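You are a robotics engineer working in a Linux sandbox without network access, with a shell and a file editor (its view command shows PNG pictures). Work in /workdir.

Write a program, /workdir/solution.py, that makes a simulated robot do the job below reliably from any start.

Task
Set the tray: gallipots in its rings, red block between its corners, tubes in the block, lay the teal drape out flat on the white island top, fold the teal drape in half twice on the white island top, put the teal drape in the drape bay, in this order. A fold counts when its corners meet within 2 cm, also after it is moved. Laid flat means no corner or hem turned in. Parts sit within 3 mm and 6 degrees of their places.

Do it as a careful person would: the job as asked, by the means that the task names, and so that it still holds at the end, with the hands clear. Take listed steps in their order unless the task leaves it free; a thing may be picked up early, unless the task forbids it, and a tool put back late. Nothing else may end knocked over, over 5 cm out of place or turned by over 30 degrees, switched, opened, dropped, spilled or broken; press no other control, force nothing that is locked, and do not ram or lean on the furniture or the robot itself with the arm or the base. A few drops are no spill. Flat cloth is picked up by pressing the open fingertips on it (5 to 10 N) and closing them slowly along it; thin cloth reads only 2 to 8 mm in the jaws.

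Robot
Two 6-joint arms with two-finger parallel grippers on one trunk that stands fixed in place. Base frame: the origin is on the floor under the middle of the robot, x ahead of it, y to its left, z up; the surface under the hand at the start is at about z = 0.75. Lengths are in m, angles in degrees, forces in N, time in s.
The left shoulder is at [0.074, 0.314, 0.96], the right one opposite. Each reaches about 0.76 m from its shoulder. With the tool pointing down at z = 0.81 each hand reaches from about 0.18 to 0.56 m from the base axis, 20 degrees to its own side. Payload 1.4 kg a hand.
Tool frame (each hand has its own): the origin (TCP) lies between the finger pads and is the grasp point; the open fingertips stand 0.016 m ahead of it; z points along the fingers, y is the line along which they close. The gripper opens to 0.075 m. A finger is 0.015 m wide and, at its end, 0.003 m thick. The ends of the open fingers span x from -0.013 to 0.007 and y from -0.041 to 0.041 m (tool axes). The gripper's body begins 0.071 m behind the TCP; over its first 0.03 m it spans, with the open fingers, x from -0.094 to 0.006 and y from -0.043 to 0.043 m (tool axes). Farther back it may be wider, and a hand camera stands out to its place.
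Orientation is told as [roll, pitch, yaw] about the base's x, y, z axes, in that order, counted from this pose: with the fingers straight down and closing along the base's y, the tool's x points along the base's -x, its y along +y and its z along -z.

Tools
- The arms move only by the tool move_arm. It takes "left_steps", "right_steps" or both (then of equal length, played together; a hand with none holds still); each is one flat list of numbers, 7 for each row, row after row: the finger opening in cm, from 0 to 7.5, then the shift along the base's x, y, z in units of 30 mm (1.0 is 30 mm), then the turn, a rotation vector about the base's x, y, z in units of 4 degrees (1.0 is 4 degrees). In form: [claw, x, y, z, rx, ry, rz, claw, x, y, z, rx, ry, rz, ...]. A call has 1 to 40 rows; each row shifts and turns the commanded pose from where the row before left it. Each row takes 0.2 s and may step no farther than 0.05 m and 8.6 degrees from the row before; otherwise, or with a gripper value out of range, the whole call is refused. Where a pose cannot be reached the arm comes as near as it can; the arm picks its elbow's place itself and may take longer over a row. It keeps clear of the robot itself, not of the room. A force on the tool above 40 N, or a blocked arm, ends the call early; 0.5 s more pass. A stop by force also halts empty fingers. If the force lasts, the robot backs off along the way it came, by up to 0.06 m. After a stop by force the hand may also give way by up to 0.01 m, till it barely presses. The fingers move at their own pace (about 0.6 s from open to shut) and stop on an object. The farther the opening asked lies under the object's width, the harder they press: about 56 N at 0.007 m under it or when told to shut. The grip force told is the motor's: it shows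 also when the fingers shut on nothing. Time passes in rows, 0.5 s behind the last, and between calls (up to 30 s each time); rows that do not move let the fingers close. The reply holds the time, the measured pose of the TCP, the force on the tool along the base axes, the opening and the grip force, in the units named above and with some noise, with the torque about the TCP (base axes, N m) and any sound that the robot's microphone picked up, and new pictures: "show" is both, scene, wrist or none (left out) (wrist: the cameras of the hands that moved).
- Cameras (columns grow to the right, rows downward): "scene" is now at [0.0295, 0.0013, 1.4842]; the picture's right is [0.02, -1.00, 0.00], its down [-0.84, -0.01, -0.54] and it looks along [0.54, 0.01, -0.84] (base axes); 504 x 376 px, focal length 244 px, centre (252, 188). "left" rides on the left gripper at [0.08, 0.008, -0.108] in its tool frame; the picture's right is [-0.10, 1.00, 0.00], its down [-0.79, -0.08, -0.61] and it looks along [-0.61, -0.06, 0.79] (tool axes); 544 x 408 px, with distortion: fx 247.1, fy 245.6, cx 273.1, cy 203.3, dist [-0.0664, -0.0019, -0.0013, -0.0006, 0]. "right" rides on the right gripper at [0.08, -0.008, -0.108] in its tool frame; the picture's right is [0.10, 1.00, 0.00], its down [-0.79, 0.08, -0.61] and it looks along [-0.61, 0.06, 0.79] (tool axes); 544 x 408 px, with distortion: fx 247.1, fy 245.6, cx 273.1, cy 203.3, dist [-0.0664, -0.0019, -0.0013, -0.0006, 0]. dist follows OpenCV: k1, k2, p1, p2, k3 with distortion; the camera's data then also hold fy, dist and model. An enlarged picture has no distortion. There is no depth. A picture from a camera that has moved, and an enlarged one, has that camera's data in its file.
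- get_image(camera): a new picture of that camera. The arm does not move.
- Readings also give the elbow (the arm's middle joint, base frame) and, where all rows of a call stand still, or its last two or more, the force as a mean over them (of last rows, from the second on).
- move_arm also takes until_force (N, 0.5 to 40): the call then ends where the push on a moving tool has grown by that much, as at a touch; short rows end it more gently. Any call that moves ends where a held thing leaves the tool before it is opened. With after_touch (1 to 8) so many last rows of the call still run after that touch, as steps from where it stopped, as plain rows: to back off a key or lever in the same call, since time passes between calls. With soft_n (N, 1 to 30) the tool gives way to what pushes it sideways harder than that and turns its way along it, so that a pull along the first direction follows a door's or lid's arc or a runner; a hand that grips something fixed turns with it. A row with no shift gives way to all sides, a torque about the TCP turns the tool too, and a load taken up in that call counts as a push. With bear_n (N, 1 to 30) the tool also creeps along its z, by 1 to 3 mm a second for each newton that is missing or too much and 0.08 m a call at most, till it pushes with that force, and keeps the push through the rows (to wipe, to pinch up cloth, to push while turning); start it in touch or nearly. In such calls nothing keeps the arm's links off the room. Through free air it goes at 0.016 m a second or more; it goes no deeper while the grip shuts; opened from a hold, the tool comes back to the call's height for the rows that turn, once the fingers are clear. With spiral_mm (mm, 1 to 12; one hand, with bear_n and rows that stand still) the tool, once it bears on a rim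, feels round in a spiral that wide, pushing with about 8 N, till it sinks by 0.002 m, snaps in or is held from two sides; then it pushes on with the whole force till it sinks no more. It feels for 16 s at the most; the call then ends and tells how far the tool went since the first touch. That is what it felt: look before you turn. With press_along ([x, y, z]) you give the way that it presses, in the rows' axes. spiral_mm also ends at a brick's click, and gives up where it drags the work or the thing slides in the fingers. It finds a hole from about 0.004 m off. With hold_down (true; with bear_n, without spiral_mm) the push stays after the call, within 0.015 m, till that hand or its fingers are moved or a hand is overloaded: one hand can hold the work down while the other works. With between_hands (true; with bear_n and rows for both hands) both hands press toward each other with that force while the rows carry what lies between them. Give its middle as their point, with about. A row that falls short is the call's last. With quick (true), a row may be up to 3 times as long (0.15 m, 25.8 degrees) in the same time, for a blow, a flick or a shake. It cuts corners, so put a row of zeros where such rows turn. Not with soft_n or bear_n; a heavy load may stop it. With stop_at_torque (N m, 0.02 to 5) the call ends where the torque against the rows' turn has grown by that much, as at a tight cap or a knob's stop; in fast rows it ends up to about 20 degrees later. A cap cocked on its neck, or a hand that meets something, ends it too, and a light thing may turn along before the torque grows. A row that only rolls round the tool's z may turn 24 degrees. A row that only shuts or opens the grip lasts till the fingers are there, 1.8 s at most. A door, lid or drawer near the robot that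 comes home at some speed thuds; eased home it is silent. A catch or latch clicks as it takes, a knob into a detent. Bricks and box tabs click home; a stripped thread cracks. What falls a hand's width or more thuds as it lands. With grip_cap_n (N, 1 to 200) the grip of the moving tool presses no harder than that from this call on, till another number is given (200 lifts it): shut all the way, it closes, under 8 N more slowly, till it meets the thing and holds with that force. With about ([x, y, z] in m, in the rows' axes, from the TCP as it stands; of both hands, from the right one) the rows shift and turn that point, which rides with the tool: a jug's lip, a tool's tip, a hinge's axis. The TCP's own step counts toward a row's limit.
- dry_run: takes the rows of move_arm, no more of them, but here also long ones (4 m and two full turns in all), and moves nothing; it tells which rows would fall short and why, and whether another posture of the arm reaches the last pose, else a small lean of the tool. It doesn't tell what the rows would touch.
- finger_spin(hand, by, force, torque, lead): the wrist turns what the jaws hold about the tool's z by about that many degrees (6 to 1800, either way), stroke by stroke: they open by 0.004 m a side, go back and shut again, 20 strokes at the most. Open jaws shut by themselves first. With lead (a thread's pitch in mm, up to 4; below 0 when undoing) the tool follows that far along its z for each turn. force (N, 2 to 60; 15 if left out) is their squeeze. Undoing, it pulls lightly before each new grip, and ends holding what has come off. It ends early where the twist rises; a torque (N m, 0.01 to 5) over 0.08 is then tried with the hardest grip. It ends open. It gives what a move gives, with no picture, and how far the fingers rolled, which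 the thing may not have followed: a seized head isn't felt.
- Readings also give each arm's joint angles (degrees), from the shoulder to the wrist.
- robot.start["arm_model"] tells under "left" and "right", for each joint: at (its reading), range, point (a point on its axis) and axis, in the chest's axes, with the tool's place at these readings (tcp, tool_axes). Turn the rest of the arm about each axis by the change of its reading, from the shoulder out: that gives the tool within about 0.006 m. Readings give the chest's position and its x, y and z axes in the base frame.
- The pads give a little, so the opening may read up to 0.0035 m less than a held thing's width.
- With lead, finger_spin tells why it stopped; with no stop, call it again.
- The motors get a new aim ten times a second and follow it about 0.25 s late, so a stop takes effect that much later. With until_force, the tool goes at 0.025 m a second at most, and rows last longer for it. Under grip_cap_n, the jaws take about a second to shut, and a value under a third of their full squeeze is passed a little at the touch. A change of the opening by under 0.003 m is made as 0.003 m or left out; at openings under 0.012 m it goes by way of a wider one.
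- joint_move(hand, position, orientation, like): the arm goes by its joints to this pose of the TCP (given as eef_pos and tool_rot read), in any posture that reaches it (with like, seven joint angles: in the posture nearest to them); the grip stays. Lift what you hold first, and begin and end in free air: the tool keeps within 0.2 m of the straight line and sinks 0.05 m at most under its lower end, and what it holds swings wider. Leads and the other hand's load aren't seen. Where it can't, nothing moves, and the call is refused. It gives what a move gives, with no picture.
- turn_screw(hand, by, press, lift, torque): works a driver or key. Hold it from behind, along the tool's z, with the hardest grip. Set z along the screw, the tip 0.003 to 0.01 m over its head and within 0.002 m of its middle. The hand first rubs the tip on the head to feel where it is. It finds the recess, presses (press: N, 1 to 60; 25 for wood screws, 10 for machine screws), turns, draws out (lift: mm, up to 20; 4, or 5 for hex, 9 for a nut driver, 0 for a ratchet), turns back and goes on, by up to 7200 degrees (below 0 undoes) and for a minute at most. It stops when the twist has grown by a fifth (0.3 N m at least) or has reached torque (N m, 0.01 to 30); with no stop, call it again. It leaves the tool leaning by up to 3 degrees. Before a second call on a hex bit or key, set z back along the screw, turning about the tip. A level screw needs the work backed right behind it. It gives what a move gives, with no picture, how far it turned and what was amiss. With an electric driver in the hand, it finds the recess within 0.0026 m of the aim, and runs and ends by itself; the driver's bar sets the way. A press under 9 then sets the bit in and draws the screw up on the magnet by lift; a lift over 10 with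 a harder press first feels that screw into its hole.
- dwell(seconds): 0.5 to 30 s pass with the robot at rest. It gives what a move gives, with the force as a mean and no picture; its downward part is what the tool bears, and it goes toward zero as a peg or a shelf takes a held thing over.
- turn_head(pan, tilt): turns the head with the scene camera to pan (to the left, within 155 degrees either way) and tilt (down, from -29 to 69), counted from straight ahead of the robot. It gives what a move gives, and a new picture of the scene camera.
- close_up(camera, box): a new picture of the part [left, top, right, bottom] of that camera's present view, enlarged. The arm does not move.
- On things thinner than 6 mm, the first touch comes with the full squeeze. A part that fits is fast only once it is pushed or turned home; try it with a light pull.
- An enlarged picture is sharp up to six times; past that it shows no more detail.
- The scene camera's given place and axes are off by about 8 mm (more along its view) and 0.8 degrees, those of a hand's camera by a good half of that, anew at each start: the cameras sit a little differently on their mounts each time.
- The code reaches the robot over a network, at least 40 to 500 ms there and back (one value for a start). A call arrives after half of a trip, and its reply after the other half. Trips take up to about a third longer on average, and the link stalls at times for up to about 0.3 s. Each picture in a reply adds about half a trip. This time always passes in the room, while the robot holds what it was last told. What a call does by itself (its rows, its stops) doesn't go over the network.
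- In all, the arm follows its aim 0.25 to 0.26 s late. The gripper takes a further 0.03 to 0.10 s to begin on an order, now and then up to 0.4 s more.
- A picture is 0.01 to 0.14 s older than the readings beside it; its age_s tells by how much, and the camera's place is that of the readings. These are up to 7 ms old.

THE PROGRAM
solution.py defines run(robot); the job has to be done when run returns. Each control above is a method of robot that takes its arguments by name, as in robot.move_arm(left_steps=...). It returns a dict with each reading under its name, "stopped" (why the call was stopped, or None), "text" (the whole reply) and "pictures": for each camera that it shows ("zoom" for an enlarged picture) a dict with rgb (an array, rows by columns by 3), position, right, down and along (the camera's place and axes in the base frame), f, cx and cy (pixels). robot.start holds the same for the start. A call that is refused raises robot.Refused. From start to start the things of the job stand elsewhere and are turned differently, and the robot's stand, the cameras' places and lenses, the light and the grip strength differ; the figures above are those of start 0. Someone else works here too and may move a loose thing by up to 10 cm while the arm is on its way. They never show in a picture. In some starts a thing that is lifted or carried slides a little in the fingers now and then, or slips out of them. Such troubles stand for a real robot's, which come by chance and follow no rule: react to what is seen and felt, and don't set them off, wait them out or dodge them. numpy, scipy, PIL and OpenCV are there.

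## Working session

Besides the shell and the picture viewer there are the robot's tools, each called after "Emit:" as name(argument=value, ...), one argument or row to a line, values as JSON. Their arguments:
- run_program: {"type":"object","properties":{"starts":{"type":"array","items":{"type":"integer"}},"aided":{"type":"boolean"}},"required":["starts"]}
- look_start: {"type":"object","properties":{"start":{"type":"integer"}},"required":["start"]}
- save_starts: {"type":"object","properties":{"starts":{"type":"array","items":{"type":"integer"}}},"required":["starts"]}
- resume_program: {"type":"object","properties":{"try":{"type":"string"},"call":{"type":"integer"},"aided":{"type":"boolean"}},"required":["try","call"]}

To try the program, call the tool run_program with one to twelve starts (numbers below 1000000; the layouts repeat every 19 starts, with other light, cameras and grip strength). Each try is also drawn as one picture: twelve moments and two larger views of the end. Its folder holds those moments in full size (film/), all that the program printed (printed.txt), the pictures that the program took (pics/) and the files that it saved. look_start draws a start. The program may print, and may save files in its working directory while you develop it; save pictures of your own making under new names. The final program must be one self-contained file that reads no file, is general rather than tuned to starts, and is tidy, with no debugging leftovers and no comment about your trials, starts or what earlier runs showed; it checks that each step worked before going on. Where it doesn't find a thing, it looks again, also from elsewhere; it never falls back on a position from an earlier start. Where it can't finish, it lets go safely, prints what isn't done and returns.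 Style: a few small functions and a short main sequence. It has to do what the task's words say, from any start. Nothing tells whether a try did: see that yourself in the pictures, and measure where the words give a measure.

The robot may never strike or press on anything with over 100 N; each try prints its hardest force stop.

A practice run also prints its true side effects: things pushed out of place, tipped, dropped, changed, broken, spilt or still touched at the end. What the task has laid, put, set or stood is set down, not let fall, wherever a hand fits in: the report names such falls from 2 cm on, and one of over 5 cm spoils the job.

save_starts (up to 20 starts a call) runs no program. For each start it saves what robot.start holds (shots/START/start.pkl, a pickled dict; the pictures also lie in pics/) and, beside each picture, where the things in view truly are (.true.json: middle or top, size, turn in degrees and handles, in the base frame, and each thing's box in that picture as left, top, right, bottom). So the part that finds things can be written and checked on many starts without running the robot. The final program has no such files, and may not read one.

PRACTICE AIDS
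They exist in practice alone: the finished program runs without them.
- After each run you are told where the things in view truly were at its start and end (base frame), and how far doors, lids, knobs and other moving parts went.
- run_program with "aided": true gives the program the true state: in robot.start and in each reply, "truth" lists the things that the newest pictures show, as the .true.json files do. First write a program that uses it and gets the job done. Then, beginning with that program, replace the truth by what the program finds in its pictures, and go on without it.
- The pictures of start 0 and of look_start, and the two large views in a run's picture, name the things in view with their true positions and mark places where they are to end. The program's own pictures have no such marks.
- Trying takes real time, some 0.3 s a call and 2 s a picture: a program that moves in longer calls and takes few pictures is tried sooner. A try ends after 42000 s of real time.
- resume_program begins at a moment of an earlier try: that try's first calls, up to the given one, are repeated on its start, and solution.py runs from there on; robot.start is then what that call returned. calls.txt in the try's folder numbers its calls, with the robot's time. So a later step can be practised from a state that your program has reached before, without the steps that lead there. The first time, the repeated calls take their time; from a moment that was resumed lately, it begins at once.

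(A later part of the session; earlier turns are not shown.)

```bash
cd /workdir && cat dev/p2_calib.py
```

```text
# ---------------------------------------------------------------- outlines and shapes

def colours(view, blur=0.7):
    return cv2.split(cv2.GaussianBlur(view.rgb, (0, 0), blur))


def grown(mask, pixels):
    return cv2.dilate(mask.astype(np.uint8), np.ones((3, 3)), iterations=int(pixels)) > 0


def blobs(mask, least=10):
    """The connected parts of a mask, largest first."""
    count, labels, stats, _ = cv2.connectedComponentsWithStats(mask.astype(np.uint8))
    areas = stats[1:, cv2.CC_STAT_AREA]
    return [labels == index + 1 for index in np.argsort(-areas)[:40] if areas[index] >= least]


def pixels_of(mask):
    return np.argwhere(mask)[:, ::-1]


def outline(view, mask, shade):
    """Pixels round a mask, each moved to where the shade rises most steeply outwards."""
    contours = cv2.findContours(mask.astype(np.uint8), cv2.RETR_LIST, cv2.CHAIN_APPROX_NONE)[0]
    pixels = np.vstack([contour[:, 0] for contour in contours if len(contour) > 10] + [np.zeros((0, 2), int)])
    if not len(pixels):
        return pixels
    pixels = pixels[::1 + len(pixels) // 1500]
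    soft = cv2.GaussianBlur(mask.astype(np.float32), (0, 0), 1.2)
    slope = np.stack([cv2.Sobel(soft, -1, 1, 0), cv2.Sobel(soft, -1, 0, 1)], axis=-1)
    out = -unit(slope[pixels[:, 1], pixels[:, 0]] + 1e-6)
    steps = np.arange(-2.5, 4.1, 0.25)
    profile = sample(shade, pixels[:, None] + out[:, None] * steps[:, None])
    rise = profile[:, 4:] - profile[:, :-4]
    best, top = rise.argmax(1), rise.max(1)
    weight = np.maximum(rise - 0.6 * top[:, None], 0) * (np.abs(np.arange(rise.shape[1]) - best[:, None]) < 7)
    pixels = pixels + out * (weight @ steps[2:-2] / (weight.sum(1) + 1e-9))[:, None]
    return pixels[(top > 6) & (best > 0) & (best < rise.shape[1] - 1) & view.shows(pixels)]


def box_distance(x, y, half_x, half_y):
    dx, dy = np.abs(x) - half_x, np.abs(y) - half_y
    return np.hypot(np.maximum(dx, 0), np.maximum(dy, 0)) + np.minimum(np.maximum(dx, dy), 0)


def robust_fit(misses, start, sizes, scales):
    """Least squares that heeds outliers less and less."""
    for scale in scales:
        fit = least_squares(misses, start, loss="cauchy", f_scale=scale, x_scale=sizes, max_nfev=30)
        start = fit.x
    return fit


# ---------------------------------------------------------------- the tray's blue marks

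# The tray's frame lies on its floor, in the middle of the row of marks, x towards the drape bay.
RINGS = np.array([[0, 0.0894, 0], [0, 0.0194, 0]])
CORNERS = np.array([0, -0.0738, 0])
MARK_HEIGHT = 0.006
BAY = np.array([0.186, 0, 0])
TRAY_RIM = np.array([[-0.057, 0.13, 0.016], [-0.057, -0.13, 0.016], [0.313, -0.13, 0.016], [0.313, 0.13, 0.016]])


def marks_distance(points):
    """Distance of tray points from the rings and corners, which both widen towards their tops."""
    x, y, z = points.T
    flare = 0.0016 * np.maximum(0, 2 * z / MARK_HEIGHT - 1)
    radius = np.minimum(*[np.hypot(x, y - ring[1]) for ring in RINGS])
    x, y = np.abs(x) - 0.0199, np.abs(y - CORNERS[1]) - 0.0341
    wall, leg = (0.0031 - flare) / 2, 0.00665
    return np.minimum.reduce([np.maximum(radius - 0.0249, 0.0208 + flare - radius),
                              box_distance(x + wall, y + leg, wall, leg), box_distance(x + leg, y + wall, leg, wall)])


def marks_misses(camera, rays):
    """How far rays from a camera, posed in the tray's frame, are from grazing the marks."""
    rays = rays @ camera[:3, :3].T
    return np.min([marks_distance(meet_level(camera[:3, 3], rays, z)) for z in np.linspace(0, MARK_HEIGHT, 5)], axis=0)


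def blue_mask(view):
    red, green, blue = colours(view)
    blueness = (blue - red) / (blue + red + 8)
    sure = (blueness > 0.28) & (blue > green * 1.15) & (blue - red > 20)
    maybe = ((blueness > 0.17) & (blue > green * 1.05)) | (red < 22)
    return cv2.morphologyEx((maybe & grown(sure, max(3, view.lens[0, 0] / 60))).astype(np.uint8),
                            cv2.MORPH_CLOSE, np.ones((3, 3))) > 0


def tray_frame(place):
    return frame(level(place, FLOOR), turn(UP * place[2]))


def grid_of(xs, ys, z):
    return np.stack([*np.meshgrid(xs, ys, indexing="ij"), np.full((len(xs), len(ys)), z)], axis=-1)


def search_tray(view):
    """Where a whole picture shows the marks, as x, y and turn, or None."""
    red, _, blue = colours(view, 0.5)
    grid = grid_of(np.arange(0.1, 0.75, 0.002), np.arange(-0.5, 0.65, 0.002), FLOOR + MARK_HEIGHT / 2)
    blueness = view.sample(np.clip((blue - red) / (blue + red + 30), 0, 0.3), grid)
    patch = grid_of(np.arange(-35, 36) * 0.002, np.arange(-70, 71) * 0.002, 0.0)
    best = (0.45, None)
    for yaw in np.radians(np.arange(-30, 31, 3)):
        marks = marks_distance(patch.reshape(-1, 3) @ turn(UP * yaw)).reshape(patch.shape[:2]) < 0.0005
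        match = cv2.matchTemplate(blueness, cv2.GaussianBlur(marks.astype(np.float32), (0, 0), 1.3),
                                  cv2.TM_CCOEFF_NORMED)
        row, column = np.unravel_index(match.argmax(), match.shape)
        if match.max() > best[0]:
            best = (match.max(), np.r_[grid[row + 35, column + 70, :2], yaw])
    return best[1]


def sight_marks(view, tray, doubt=0.06, hidden=None):
    """The camera's pose in the tray's frame and the covariance of that finding, or None."""
    pixels = outline(view, blue_mask(view), view.rgb[..., 0] * 0.8 + view.rgb[..., 1] * 0.2)
    if hidden is not None:
        pixels = pixels[~hidden[tuple(np.round(pixels).astype(int).T[::-1])]]
    guess, rays = np.linalg.inv(tray) @ view.pose, view.local_rays(pixels)
    points = meet_level(guess[:3, 3], rays @ guess[:3, :3].T, 0.003)
    near = marks_distance(points) < doubt + 0.005
    rays, points = rays[near], points[near][::1 + near.sum() // 100]
    if len(rays) < 120:
        return None

    def camera(twist):
        return frame(twist[:3], turn(twist[3:])) @ guess

    def misses(twist, skip, stiffness):
        pose = camera(twist)
        return np.r_[marks_misses(pose, rays[::skip]) * guess[2, 3] / pose[2, 3], twist[2:] * [4, 1, 1, 1] * stiffness]

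    def mismatch(twist):
        return np.clip(marks_distance(points @ turn(twist[3:]).T + twist[:3]), 0, 0.006).sum()
    shifts, starts = np.arange(-doubt, doubt + 1e-6, 0.005), []
    for start in sorted((np.array([x, y, 0, 0, 0, yaw * doubt]) for x in shifts for y in shifts for yaw in (-1.2, 0, 1.2)),
                        key=mismatch):
        if len(starts) < 3 and all(np.linalg.norm((start - other)[:2]) > 0.012 for other in starts):
            starts.append(start)
    sizes = [0.002] * 3 + [0.02] * 3
    rough = min((robust_fit(lambda twist: misses(twist, 4, 0.002 / doubt), start, sizes, [0.006, 0.002])
                 for start in starts), key=lambda fit: fit.cost)
    fit = robust_fit(lambda twist: misses(twist, 1, 0.0003 / doubt), rough.x, sizes, [0.001, 0.0004])
    blur = max(0.0007, 0.8 * np.linalg.norm(guess[:3, 3]) / view.lens[0, 0])
    if np.percentile(np.abs(fit.fun), 70) > blur or np.linalg.norm(fit.x[3:]) > 0.17 or abs(fit.x[2]) > 0.03:
        return None
    return camera(fit.x), np.linalg.inv(fit.jac.T @ fit.jac + 1e-9 * np.eye(6)) * 0.0008 ** 2


def sight_fingertips(view, arm):
    """Rays to the two open fingertips in the camera's axes, or None."""
    shade, tips = cv2.GaussianBlur(view.rgb.max(2), (0, 0), 0.7), []
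    for column, row in view.project(placed(arm.pose, FINGERTIPS)).astype(int):
        part = cv2.resize(shade[row - 35:row + 45, column - 30:column + 30], None, fx=4, fy=4,
                          interpolation=cv2.INTER_CUBIC)
        dark, bright = np.percentile(part[-40:], 15), np.median(part[:60])
        finger = [blob for blob in blobs(part < dark + 0.4 * (bright - dark)) if blob[-1].any()]
        if bright < 2 * dark or not finger:
            return None
        columns, rows = pixels_of(finger[0]).T
        tips.append([column - 30.4 + columns[rows < rows.min() + 8].mean() / 4, row - 35.4 + rows.min() / 4])
    return unit(view.local_rays(tips))


FINGERTIPS = np.array([[0.003, 0.0392, 0.0155], [0.003, -0.0392, 0.0155]])
ARM_DOUBT = np.r_[np.radians([0.6, 0.6, 0.8, 3, 3, 3]), [0.005] * 3, np.radians([0.45] * 3)]
HEAD_DOUBT = np.r_[0.006, 0.006, 0.012, np.radians([0.8] * 3)]
SIGHT_DOUBT = np.r_[[0.001] * 3, np.radians([0.2] * 3)]


def calibrate(rig, place, sightings, fingertips):
    """Finds the tray's place and the errors of arms and cameras that agree with all sightings."""
    owners = {rig.left: slice(3, 15), rig.right: slice(15, 27), None: slice(27, 33)}
    doubts = np.r_[ARM_DOUBT, ARM_DOUBT, HEAD_DOUBT]
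    weights = [np.linalg.cholesky(np.linalg.inv(spread + np.diag(SIGHT_DOUBT ** 2))).T for *_, spread in sightings]

    def misses(values):
        found = [values[3:] / doubts]
        for (arm, view, camera, _), weight in zip(sightings, weights):
            twist = np.linalg.inv(tray_frame(values)) @ view.correct(view.told, values[owners[arm]])
            found.append(weight @ gap(np.eye(4), twist @ np.linalg.inv(camera)))
        for arm, on_tool, rays in fingertips:
            mount = values[owners[arm]][6:]
            expected = placed(np.linalg.inv(shifted(on_tool, mount[:3], mount[3:])), FINGERTIPS)
            found.append(np.ravel(unit(expected) - rays) / 0.003)
        return np.concatenate(found)
    values = least_squares(misses, np.r_[place, np.zeros(30)], loss="soft_l1", f_scale=2, x_scale=0.01).x
    for arm in rig.arms:
        arm.offsets, arm.mount = np.split(values[owners[arm]], 2)
    rig.head_errors = values[owners[None]]
    rig.scene.refresh()
    return tray_frame(values)


def rest_pose(arm):
    side = np.sign(arm.points[0, 1])
    return hand_pose([0.17, side * 0.53, 0.94], side * 50)


def viewing_pose(point, yaw, lean, distance):
    """A hand pose from which the camera sees the point above the fingertips."""
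    pose = hand_pose(point, yaw, lean)
    eye, sight = np.array([0.08, 0, -0.108]), unit(np.array([-0.22, 0, 0.97]))
    return shifted(pose, -pose[:3, :3] @ (eye + sight * distance))


def head_views(rig):
    """Whole pictures from the head, first towards the middle of the work and then round about."""
    for pan, tilt in ((-6, 58), (-30, 55), (20, 55), (0, 45)):
        rig.scene = rig.view(rig.call("turn_head", pan=pan, tilt=tilt)["pictures"]["scene"])
        yield rig.scene


def get_bearings(rig):
    """Finds the tray, and learns from its marks how the cameras and the hands really stand."""
    rig.travel({arm: rest_pose(arm) for arm in rig.arms})
    place = next((place for place in map(search_tray, head_views(rig)) if place is not None), None)
    if place is None:
        raise Failed("the tray's marks were not found")
    tray, sightings, fingertips = tray_frame(place), [], []
    view = rig.zoom(placed(tray, [[-0.04, 0.14, 0], [0.04, -0.14, 0]]))
    seen = sight_marks(view, tray, 0.015)
    if not seen:
        raise Failed("the tray's marks were not made out")
    sightings.append((None, view, *seen))
    for arm in rig.arms:
        wanted, middle = len(sightings) + 4, arm.bearing(tray[:3, 3]) * 0.7
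        for yaw, lean, distance in ((-40, 10, 0.24), (0, 0, 0.18), (40, 15, 0.22), (0, 28, 0.2),
                                    (-20, 20, 0.26), (20, 10, 0.26)):
            poses = (viewing_pose(placed(tray, [0, -0.002 * more, 0]), middle + yaw, lean + more, distance)
                     for more in range(0, 36, 4))
            pose = next((pose for pose in poses if arm.reaches(pose)), None)
            if pose is None:
                continue
            rig.travel({arm: pose})
            view = rig.look(arm)
            seen, tips = sight_marks(view, tray), sight_fingertips(view, arm)
            if seen:
                sightings.append((arm, view, *seen))
            if tips is not None:
                fingertips.append((arm, np.linalg.inv(arm.told) @ view.told, tips))
            if len(sightings) == wanted:
                break
        if len(sightings) < wanted - 2:
            raise Failed(f"the {arm.side} hand's camera did not find the tray's marks")
        rig.travel({arm: rest_pose(arm)})
    return calibrate(rig, place, sightings, fingertips)
```

```bash
cd /workdir && cat dev/p3_parts.py
```

```text
# ---------------------------------------------------------------- seeing the parts

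def circle(radius, z, count=36):
    angles = np.linspace(0, 2 * np.pi, count, endpoint=False)
    return np.c_[radius * np.cos(angles), radius * np.sin(angles), np.full(count, z)]


def darkness(view):
    return -np.log(np.max(colours(view), axis=0) + 30) / 2


def redness(view):
    red, green, _ = colours(view)
    return (red - green) / (red + green + 20)


def pinkness(view):
    tint = redness(view)
    return 3.5 * cv2.GaussianBlur(np.maximum(tint, 0) * ~grown(tint > 0.33, max(2, round(0.0012 * view.lens[0, 0] / 0.17))), (0, 0), 0.8)


class Part:
    """A kind of part. Its frame is in the middle of its foot; `shape` spans what stands out in `tint`."""

    def __init__(self, name, size, shape, tint, grip_at, sunk, foot=TOP):
        self.name, self.size, self.shape, self.tint = name, np.array(size), np.vstack(shape), tint
        self.grip_at, self.sunk, self.foot = grip_at, sunk, foot

    def balls(self, pose):
        """Balls that cover the part."""
        spare = np.maximum(self.size - self.size[0], 0.008) / 2
        middles = [[0, y, self.size[2] / 2 + z] for y in spare[1] * np.linspace(-1, 1, 3)
                   for z in spare[2] * np.linspace(-1, 1, 4)]
        return np.c_[placed(pose, middles), np.full(len(middles), self.size[0] / 2)]


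GALLIPOT = Part("gallipot", [0.042, 0.042, 0.03], circle(0.0201, 0.03), darkness, 0.027, MARK_HEIGHT)
BLOCK = Part("red block", [0.032, 0.06, 0.028],
             [[x, y, z] for x in (-0.0159, 0.0159) for y in (-0.0298, 0.0298) for z in (0, 0.028)], redness, 0.026, MARK_HEIGHT)
TUBE = Part("tube", [0.018, 0.018, 0.08], [circle(0.0068, 0.019), circle(0.0068, 0.0385)], pinkness, 0.072, 0.023, FLOOR)
HOLE = Part("hole", [0.018, 0.018, 0], circle(0.009, 0), darkness, 0, 0)
HOLES = np.array([[0, -0.016, 0.005], [0, 0.016, 0.005]])


def hull_sides(pixels):
    """The corners of the convex hull of some pixels, with each side's run and outward normal."""
    corners = pixels[cv2.convexHull(pixels.astype(np.float32), returnPoints=False)[:, 0]]
    runs = np.roll(corners, -1, axis=0) - corners
    return corners, runs, unit(runs[:, ::-1] * [1, -1] + 1e-9)


def edges_round(view, tint, pixels, reach, skip):
    """The clearest edges, so many pixels in or out from a hull, that lie against something light.

    Sides between two corners that are marked in `skip` are left out.
    """
    corners, runs, normals = hull_sides(pixels)
    skip = np.isin(corners[:, 0], pixels[skip, 0])
    ends = np.r_[0, np.cumsum(np.linalg.norm(runs, axis=1) * ~(skip & np.roll(skip, -1)))]
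    places = np.interp(np.linspace(0, ends[-1], 120, endpoint=False), ends, np.arange(len(ends)))
    side, steps = places.astype(int), np.arange(-reach - 2, reach + 2.1, 0.5)
    lines = (corners[side] + runs[side] * (places % 1)[:, None])[:, None] + normals[side][:, None] * steps[:, None]
    profile = sample(tint, lines)
    fall = profile[:, :-6] - profile[:, 6:]
    best, top = fall.argmax(1), fall.max(1)
    weight = np.maximum(fall - 0.6 * top[:, None], 0) * (np.abs(np.arange(fall.shape[1]) - best[:, None]) < 5)
    edges = np.einsum("ij,ijk->ik", weight, lines[:, 3:-3]) / (weight.sum(1, keepdims=True) + 1e-9)
    beyond = sample(view.rgb[..., 0], (edges + 2 * normals[side])[None])[0]
    return edges[(top > 0.07) & (best % (fall.shape[1] - 1) > 0) & (beyond > 50) & view.shows(edges)]


def fit_part(views, part, pose, doubts, footless=False):
    """The part's pose near a guess that is doubtful by so much along and about its axes; or None."""
    shape, doubts, change = part.shape, np.array(doubts), np.zeros(6)
    skip = footless & (shape[:, 2] < shape[:, 2].max())
    tints = {view: part.tint(view) for view in views}
    pixel = {view: np.linalg.norm(placed(pose, shape.mean(0)) - view.origin) / view.lens[0, 0] for view in views}

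    def moved(change):
        return pose @ frame(UP * part.grip_at + change[:3], turn(change[3:])) @ frame(-UP * part.grip_at)

    def misses(view, change):
        corners, _, normals = hull_sides(view.project(placed(moved(change), shape)))
        return (edges[view] @ normals.T - (corners * normals).sum(1)).max(1) * pixel[view]

    def costs(change):
        return np.concatenate([scale * np.arctan(misses(view, change) / scale) / (pixel[view] + 0.0005)
                               for view in views] + [change / doubts])
    for reach in (0.008, 0.004, 0.002, 0.0012):
        edges = {view: edges_round(view, tints[view], view.project(placed(moved(change), shape)), reach / pixel[view], skip)
                 for view in views}
        if min(map(len, edges.values())) < 30:
            return None
        scale = max(reach / 3, *pixel.values())
        change = least_squares(costs, change, x_scale=doubts, max_nfev=15).x
    spare = [np.sum(np.abs(misses(view, change)) < max(0.0004, pixel[view])) - 40 - 15000 * pixel[view] for view in views]
    QUALITY[:] = np.round(spare).astype(int).tolist()
    return moved(change) if min(spare) > 0 else None


QUALITY = []


def rim_guesses(view, low, high):
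    """Where round things that are dark inside show, between two corners of a level patch."""
    grid = grid_of(*map(np.arange, low[:2], high[:2], [0.0015] * 2), TOP + GALLIPOT.size[2])
    dark, votes = view.sample(darkness(view), grid), 0
    for way in circle(1 / 0.0015, 0, 24)[:, :2]:
        inner, outer = (np.roll(dark, -np.round(way * radius).astype(int), (0, 1)) for radius in (0.016, 0.025))
        votes = votes + np.clip((inner - outer) / 0.15, -0.5, 1) / 24
    votes = cv2.GaussianBlur(votes, (0, 0), 1.5)
    peaks = (votes >= cv2.dilate(votes, np.ones((15, 15)))) & (votes > 0.5) & view.shows(view.project(grid))
    return [frame(level(point, TOP)) for point in grid[peaks]]


def patch_guesses(view, part):
    """Where patches of the part's tint and of about its size show."""
    for blob in blobs(part.tint(view) > 0.25, 12):
        points = view.on_level(pixels_of(blob), part.foot + part.shape[:, 2].mean())
        middle, sides, angle = cv2.minAreaRect(flat_points(points))
        if 0.5 < min(sides) / np.ptp(part.shape[:, 0]) < 2.5:
            yaw = wrapped(angle + 90 * (sides[0] > sides[1]), 180) if part is BLOCK else 0
            yield frame(level(middle, part.foot), turn(UP * np.radians(yaw)))


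def find_parts(view, part, low, high, height_doubt=0.0003, known=()):
    """The poses of all parts of a kind that stand between two corners of a level patch."""
    guesses = rim_guesses(view, low - 0.03, high + 0.03) if part is GALLIPOT else patch_guesses(view, part)
    doubts = [0.01, 0.01, height_doubt, 1e-3, 1e-3, 0.3 if part is BLOCK else 1e-3]
    poses = (fit_part([view], part, guess, doubts) for guess in (*known, *guesses)
             if np.all((low[:2] < guess[:2, 3]) & (guess[:2, 3] < high[:2])))
    return [pose for pose in poses if pose is not None]


def around(point, radius):
    return point + radius * np.vstack([np.eye(3), -np.eye(3)])


def apart(a, b):
    return np.linalg.norm((a - b)[..., :2], axis=-1)


def nearest(poses, point):
    return min(poses, key=lambda pose: apart(pose[:3, 3], point), default=None)


def upright(point, yaw):
    return frame(point, turn(UP * np.radians(yaw)))


def survey_parts(rig, tray):
    """The poses of the parts on and beside the tray, kind by kind, as the head sees them."""
    low, high = tray[:3, 3] - [0.13, 0.15, 0], tray[:3, 3] + [0.48, 0.3, 0]
    view = rig.zoom([low, high, level([low[0], high[1]], TOP + 0.06), level([high[0], low[1]], TOP)])
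    return {part: find_parts(view, part, low, high) for part in (GALLIPOT, BLOCK, TUBE)}


def sight_hole(view, tray, hole):
    """The tray's frame, shifted across the line of sight so that this hole lies where it shows."""
    for part, place, doubt in ((BLOCK, CORNERS, 0.004), (HOLE, hole + UP * TUBE.sunk, 0.0007)):
        seen = fit_part([view], part, tray @ frame(place), [doubt] * 3 + [0.001, 0.001, 0.02], True)
        if seen is not None:
            sight = unit(seen[:3, 3] - view.origin)
            tray = shifted(tray, np.cross(sight, np.cross(seen[:3, 3] - placed(tray, place), sight)))
    return tray


# ---------------------------------------------------------------- setting the parts

PLACES = [(GALLIPOT, RINGS[1]), (GALLIPOT, RINGS[0]), (BLOCK, CORNERS), (TUBE, CORNERS + HOLES[0]), (TUBE, CORNERS + HOLES[1])]
FINGER = [[-0.002, 0.012], [-0.008, 0], [0.003, 0], [-0.02, -0.02], [-0.006, -0.02], [0.008, -0.02],
          [-0.038, -0.045], [-0.02, -0.045], [0, -0.045], [0.018, -0.045]]


def rim_balls(tray):
    rim = np.vstack([np.linspace(a, b, 24) for a, b in zip(TRAY_RIM, np.roll(TRAY_RIM, 1, axis=0))])
    return np.c_[placed(tray, rim) - UP * 0.006, np.full(len(rim), 0.01)]


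def finger_balls(hand, opening):
    points = [[x, side * (opening / 2 + 0.001), z] for x, z in FINGER for side in (-1, 1)]
    return np.c_[placed(hand, points), np.full(len(points), 0.005)]


def backed(hand, distance):
    return shifted(hand, unit(UP - hand[:3, 2]) * distance)


def easiest(arm, options):
    """The first of some lists of poses that the arm takes at ease, else the least awkward one."""
    best = (np.inf, None)
    for poses in options:
        strain = max(arm.strain(pose) for pose in poses)
        if strain == 0:
            return poses
        best = min(best, (strain, poses), key=lambda found: found[0])
    if best[1] is None:
        raise Failed(f"a place is out of the {arm.side} arm's reach")
    return best[1]


def choose_part(rig, tray, step):
    """Where the part for this step stands; all else on the table becomes an obstacle."""
    part, place = PLACES[step]
    for _ in head_views(rig):
        found = survey_parts(rig, tray)
        log('NOTE survey', [len(x) for x in found.values()])
        done = [kind.balls(tray @ frame(spot)) for kind, spot in PLACES[:step]]
        loose = [pose for pose in found[part]
                 if all(kind is not part or apart(pose[:3, 3], placed(tray, spot)) > 0.02 for kind, spot in PLACES[:step])]
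        chosen = nearest(loose, placed(tray, place))
        if chosen is not None:
            others = [kind.balls(pose) for kind in found for pose in found[kind] if apart(pose[:3, 3], chosen[:3, 3]) > 0.02]
            rig.left.obstacles = np.vstack([rim_balls(tray), *done, *others])
            return chosen
    raise Failed(f"no {part.name} was found standing free")


def choose_grasp(arm, part, pose):
    """The handiest pose of the hand round a part that leaves the fingers room."""
    point = placed(pose, UP * part.grip_at)
    yaws = arm.bearing(point) + np.array([0, -25, 25, -50, 50, -75, 75])
    if part is BLOCK:
        yaws = [wrapped(heading(pose[:3, 0]), 180)]
    hands = (hand_pose(point, yaw, lean) for yaw in yaws for lean in range(0, 51, 5))
    return easiest(arm, ([hand, shifted(hand, UP * 0.04), backed(hand, 0.09)] for hand in hands
                         if ball_gap(finger_balls(hand, arm.opening), arm.obstacles) > -0.005 * (part is BLOCK)))[0]


def check_held(arm, part):
    if abs(arm.width - part.size[1]) > 0.005:
        raise Slipped(f"the {part.name} is not in the fingers")


def take(rig, arm, part, pose):
    """Closes in on a part, looking at it again and again, and lifts it; returns its pose in the hand."""
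    arm.opening = min(OPEN, part.size[1] + 0.02)
    hand = choose_grasp(arm, part, pose)
    rig.travel({arm: backed(hand, 0.09)})
    for back in (0.035, 0, None):
        view = rig.zoom(around(placed(pose, part.shape.mean(0)), 0.05), arm)
        doubt = 0.03 if back else 0.012
        seen = nearest(find_parts(view, part, pose[:3, 3] - doubt, pose[:3, 3] + doubt, 0.01, [pose] * (not back)), pose[:3, 3])
        log('NOTE see', part.name, view.n, QUALITY, None if seen is None else (seen[:3, 3] * 1000).round(1))
        if seen is None:
            raise Slipped(f"the {part.name} is not where it was seen")
        twist = wrapped(heading(seen[:3, 1]) - heading(hand[:3, 1]), 180) if part is BLOCK else 0
        hand = frame(placed(seen, UP * part.grip_at), turn(UP * np.radians(twist)) @ hand[:3, :3])
        pose = upright(seen[:3, 3], heading(hand[:3, 1]) - 90)
        if back is not None:
            if rig.move({arm: [backed(hand, back)]}, speed=0.06):
                raise Slipped(f"the hand met something on its way to the {part.name}")
            rig.settle({arm: backed(hand, back)}, 0.002, 2)
    held = np.linalg.inv(arm.pose) @ pose
    held[1, 3] = 0
    rig.grip([arm], 0, grip_cap_n=20)
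    log('NOTE width', arm.width, 'lean', np.degrees(np.arccos(-hand[2, 2])).round(), 'J3', np.degrees(arm.angles[2]).round())
    check_held(arm, part)
    rig.move({arm: [shifted(hand, UP * 0.042)]}, speed=0.05)
    check_held(arm, part)
    return held


def bring(rig, arm, part, held, tray, place):
    """Carries the part over its place, no higher than need be; returns how it is to be turned on the tray."""
    spins = {GALLIPOT: (0, -25, -50, -90), BLOCK: (0, 180), TUBE: (-50, -70, -90)}[part]
    hand = np.linalg.inv(held)
    end, = easiest(arm, ([tray @ upright(place, spin) @ hand] for spin in spins))
    start = arm.pose
    for height in TOP + np.array([0.046, 0.07, 0.1]):
        way = np.linspace(level((start @ held)[:3, 3], height), level(placed(tray, place), height), 40)
        below = apart(way[:, None], arm.obstacles[:, :3]).min(0) < part.size[1] / 2 + arm.obstacles[:, 3] + 0.008
        if np.max(arm.obstacles[below, 2:].sum(1), initial=0) < height - 0.004:
            break
    over = shifted(end, UP * max(height - (end @ held)[2, 3], part.sunk + 0.03))
    rig.move({arm: [backed(start, height - (start @ held)[2, 3]), over]}, speed=0.12)
    check_held(arm, part)
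    return heading((np.linalg.inv(tray) @ end @ held)[:3, 0])


def watch(rig, part, pose, tray, goal, doubts, footless):
    """The poses of a part, or None, and of the tray, as the left hand sees them; both hands look at a tube."""
    points, views = np.vstack([around(placed(at, UP * 0.02), 0.055) for at in (pose, tray @ goal)]), []
    for arm in rig.arms if part is TUBE else [rig.left]:
        view = rig.zoom(points, arm)
        if part is TUBE:
            seen = sight_hole(view, tray, goal[:3, 3])
        else:
            whole = rig.look(arm)
            marks = sight_marks(whole, tray, 0.01)
            seen = whole.pose @ np.linalg.inv(marks[0]) if marks else tray
        log('NOTE place', view.n, (gap(tray @ goal, seen @ goal) * 1000).round(1)[:3])
        tray = seen if arm is rig.left else tray
        view.pose = tray @ np.linalg.inv(seen) @ view.pose
        views.append(view)
    seen = fit_part(views, part, pose, doubts, footless)
    if seen is None and part is TUBE:
        seen = fit_part(views[1:], part, pose, doubts, footless)
    log('NOTE part', QUALITY, None if seen is None else (gap(pose, seen) * ([1000] * 3 + [57.3] * 3)).round(1))
    check(part, tray, pose if seen is None else seen)
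    return seen, tray


def levers_of(arm, point):
    """How a point that rides with the hand moves as base, shoulder and elbow turn."""
    joints, axes, _ = arm.chain(arm.angles + arm.offsets)
    return np.cross(axes, point - joints)[:3].T


def line_up(rig, arm, foot, mouth, play):
    """Sets base and elbow so that the shoulder alone takes a point in the hand to a mouth just below it.

    Slow joints go in jerks, so this is done by trial; returns the number of trials.
    """
    way = np.sign(arm.way[:3])
    for count in range(80):
        point = placed(arm.pose, foot)
        levers, above = levers_of(arm, point), point[2] - mouth[2]
        short = np.linalg.solve(levers, mouth - point)
        aside = np.linalg.norm(levers - np.outer(levers[:, 1], levers[2] / levers[2, 1]), axis=0)
        step = np.clip(short * 0.7, -0.006, 0.006) * (np.abs(short) * aside > play)
        step[1] = (np.sign(0.011 - above) + np.sign(0.002 - above)) * 0.0006 / levers[2, 1]
        log('creep', (1000 * (point - mouth)).round(1), (short * aside * 1000).round(1), np.degrees(arm.aim - arm.angles).round(2))
        if not (step.any() or way.any()) or arm.width < 0.005:
            break
        rig.play({arm: [arm.aim + np.r_[step + (np.sign(step) - way) * FRICTION[:3] / 2, 0, 0, 0]]})
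        way, arm.way = np.sign(step), np.zeros(6)
    log('NOTE creep', count, (1000 * (point - mouth)).round(1))
    return count


def sink(rig, arm, foot, ends):
    """Takes a point in the hand through these places with the wrist at rest; returns how far it fell short."""
    point, aim, aims = placed(arm.pose, foot), arm.aim, []
    levers = levers_of(arm, point)
    for run in np.diff([point, *ends], axis=0):
        count = 1 + int(np.linalg.norm(run) / 0.004)
        step = np.r_[np.linalg.solve(levers, run) / count, 0, 0, 0]
        way = np.sign(step) * (np.abs(step) > 0.002)
        aim, arm.way = aim + (way - arm.way) * FRICTION / 2, way
        aims += [aim + step * (index + 1) for index in range(count)]
        aim = aims[-1]
    rig.play({arm: aims})
    log('NOTE sink', (1000 * (placed(arm.pose, foot) - ends[-1])).round(1))
    return (placed(arm.pose, foot) - ends[-1])[2]


def put(rig, arm, part, held, tray, goal):
    """Lowers the held part into its place, looking at both on the way; begins anew if it catches on the rim."""
    for _ in range(8):
        for looks in range(6):
            seen, tray = watch(rig, part, arm.pose @ held, tray, goal, [0.004, 0.002, 0.004, 0.02, 0.05, 0.02], part is TUBE)
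            held = held if seen is None else np.linalg.inv(arm.pose) @ seen
            mouth, foot = placed(tray @ goal, UP * part.sunk), held[:3, 3]
            arc = levers_of(arm, mouth)[:, 1] / levers_of(arm, mouth)[2, 1]
            if not looks:
                over = upright(mouth + arc * 0.013, heading((tray @ goal)[:3, 0]))
                rig.move({arm: [over @ np.linalg.inv(held)]}, speed=0.05)
            trials = line_up(rig, arm, foot, mouth, 0.0004 + 0.0001 * looks if part is TUBE and looks else 0.001)
            check_held(arm, part)
            if looks and (not trials or part is not TUBE):
                break
        point, depth = placed(arm.pose, foot), min(part.sunk, 0.008)
        if sink(rig, arm, foot, [point - arc * (point[2] - mouth[2] + 0.0015), mouth - UP * depth]) < depth / 2:
            sink(rig, arm, foot, [mouth - UP * (part.sunk - 0.001)])
            return tray
        rig.move({arm: [shifted(arm.pose, UP * 0.022)]}, speed=0.05, learn=False)
    raise Failed(f"the {part.name} does not go into its place")


def sits(rig, arm, part, tray, goal):
    """Lets go of the part, and tells whether it stands upright in its place."""
    rig.grip([arm], min(OPEN, part.size[1] + 0.012))
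    rig.move({arm: [shifted(arm.pose, UP * 0.035)]}, speed=0.05, learn=False)
    pose, tray = watch(rig, part, tray @ goal, tray, goal, [0.004, 0.004, 0.0002, 0.1, 0.1, 0.1], True)
    if pose is None:
        return False
    off = gap(tray @ goal @ frame(UP * part.size[2] / 2), pose @ frame(UP * part.size[2] / 2))
    log('NOTE sits', (off * ([1000] * 3 + [57.3] * 3)).round(1))
    return np.linalg.norm(off[:3]) < 0.004 and np.linalg.norm(off[3:]) < (0.2 if part is TUBE else 0.1)


def withdraw(rig, arm):
    """Opens the fingers and takes the hand up and back to its resting place."""
    if arm.opening == 0:
        rig.grip([arm], min(OPEN, arm.width + 0.014))
    rig.move({arm: [backed(arm.pose, max(0, TOP + 0.125 - arm.point[2]))]}, speed=0.12)
    rig.travel({arm: rest_pose(arm)})


def set_part(rig, tray, step):
    part, place = PLACES[step]
    arm = rig.left
    for _ in range(6):
        try:
            pose = choose_part(rig, tray, step)
            if part is TUBE:
                rig.travel({rig.right: hand_pose(placed(tray, place) + UP * 0.16 - toward(50) * 0.19, 50, 17)})
            held = take(rig, arm, part, pose)
            goal = upright(place, bring(rig, arm, part, held, tray, place))
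            seated = sits(rig, arm, part, put(rig, arm, part, held, tray, goal), goal)
        except Slipped as e:
            log('NOTE SLIPPED', e)
            seated = False
        for hand in rig.arms if part is TUBE else [arm]:
            withdraw(rig, hand)
        if seated:
            return
    raise Failed(f"a {part.name} would not sit in its place")
```

```bash
cd /workdir && grep -n "close_up\|NOTE key\|NOTE size\|NOTE scoop\|DRAPE" runs/081_start3/log.txt | cut -c1-150 | head -40; cat tmp/vm.py
```

```text
1:NOTE key V 0.044 0.046
4:#3 close_up t=None {'camera': 'scene', 'box': [141, 193, 225, 256]}
30:#27 close_up t=None {'camera': 'scene', 'box': [230, 158, 345, 244]}
38:#35 close_up t=None {'camera': 'scene', 'box': [230, 154, 345, 239]}
46:NOTE scoop left 0.0027 taken 0.0339 reach 0.0164
54:NOTE scoop right 0.0032 taken 0.0336 reach 0.0148
63:DRAPE [[328, 57, 773], [329, -297, 784], [706, -305, 751], [710, 51, 751]] {'top_z': 0.796, 'lies_open': 0.95}
70:#61 close_up t=None {'camera': 'scene', 'box': [208, 143, 338, 240]}
71:NOTE size [-14. -23.  -2.   1.] 14
72:NOTE key smooth 1
80:#69 close_up t=None {'camera': 'scene', 'box': [209, 140, 340, 238]}
81:NOTE size [-13. -24.  -3.  -0.] 12
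82:NOTE key smooth -1
90:#77 close_up t=None {'camera': 'scene', 'box': [212, 144, 340, 239]}
91:NOTE size [-12. -24.  -2.   0.] 12
92:NOTE key smooth 1
100:#85 close_up t=None {'camera': 'scene', 'box': [212, 140, 341, 237]}
101:NOTE size [-10. -28.  -2.  -1.] 11
103:#87 close_up t=None {'camera': 'scene', 'box': [212, 140, 341, 237]}
111:NOTE scoop left 0.0027 taken 0.0332 reach 0.0132
119:NOTE scoop right 0.0034 taken 0.0333 reach 0.015
128:DRAPE [[329, 57, 776], [323, -281, 793], [674, -339, 751], [710, 16, 751]] {'top_z': 0.807, 'lies_open': 0.93}
135:#113 close_up t=None {'camera': 'scene', 'box': [214, 146, 340, 240]}
136:NOTE size [-13. -30.  -2.   2.] 17
137:NOTE key smooth 1
145:#121 close_up t=None {'camera': 'scene', 'box': [216, 143, 343, 238]}
146:NOTE size [ -4. -29.  -1.  -1.] 11
147:NOTE key smooth -1
155:#129 close_up t=None {'camera': 'scene', 'box': [219, 147, 344, 240]}
156:NOTE size [ -6. -26.  -2.   0.] 10
157:NOTE key smooth 1
165:#137 close_up t=None {'camera': 'scene', 'box': [220, 144, 347, 239]}
166:NOTE size [ -6. -28.  -1.   0.] 11
168:#139 close_up t=None {'camera': 'scene', 'box': [220, 144, 347, 239]}
179:NOTE scoop left 0.0029 taken 0.0331 reach 0.012
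187:NOTE scoop right 0.0084 taken 0.0327 reach 0.0129
196:DRAPE [[328, 58, 777], [322, -279, 793], [673, -334, 751], [707, 21, 752]] {'top_z': 0.799, 'lies_open': 0.93}
203:#167 close_up t=None {'camera': 'scene', 'box': [215, 147, 341, 241]}
204:NOTE size [-24. -32.  -2.   2.] 14
205:NOTE key smooth 1
# vm.py cols scale run:n run:n ... (n may be 'z' for all scene zooms after call 24, 'last')
exec(open('/workdir/tmp/dev.py').read())
cols,sc=int(sys.argv[1]),float(sys.argv[2]); ims=[]
for a in sys.argv[3:]:
    run,ns=a.split(':'); run=glob.glob(f'/workdir/runs/{run.replace("_","_start")}')[0].split('/')[-1]
    for n in ns.split(','):
        V=views(run)
        if n=='z': L=[k for k in V if k>24 and lv(run,k).d['side'] is None and lv(run,k).lens[0,0]>300]
        elif n=='w': L=[k for k in V if k>24 and lv(run,k).d['side']]
        elif n[0]=='-': L=[V[int(n)]]
        else: L=[int(n)]
        for k in L:
            im=cv2.resize(bgr(lv(run,k)),None,fx=sc,fy=sc,interpolation=cv2.INTER_AREA); cv2.putText(im,f'{a.split(":")[0]}#{k}',(3,12),0,0.42,(0,0,255)); ims.append(im)
tile(ims,cols)
```

```bash
cd /workdir && python3 tmp/vm.py 3 0.9 081_3:61,85,137 081_5:z | tail -1; python3 - <<'E'
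import cv2
im=cv2.imread('/workdir/tmp/m.png'); cv2.imwrite('/workdir/tmp/m.png',im[:2*338])
E
```

```text
(no output)
```

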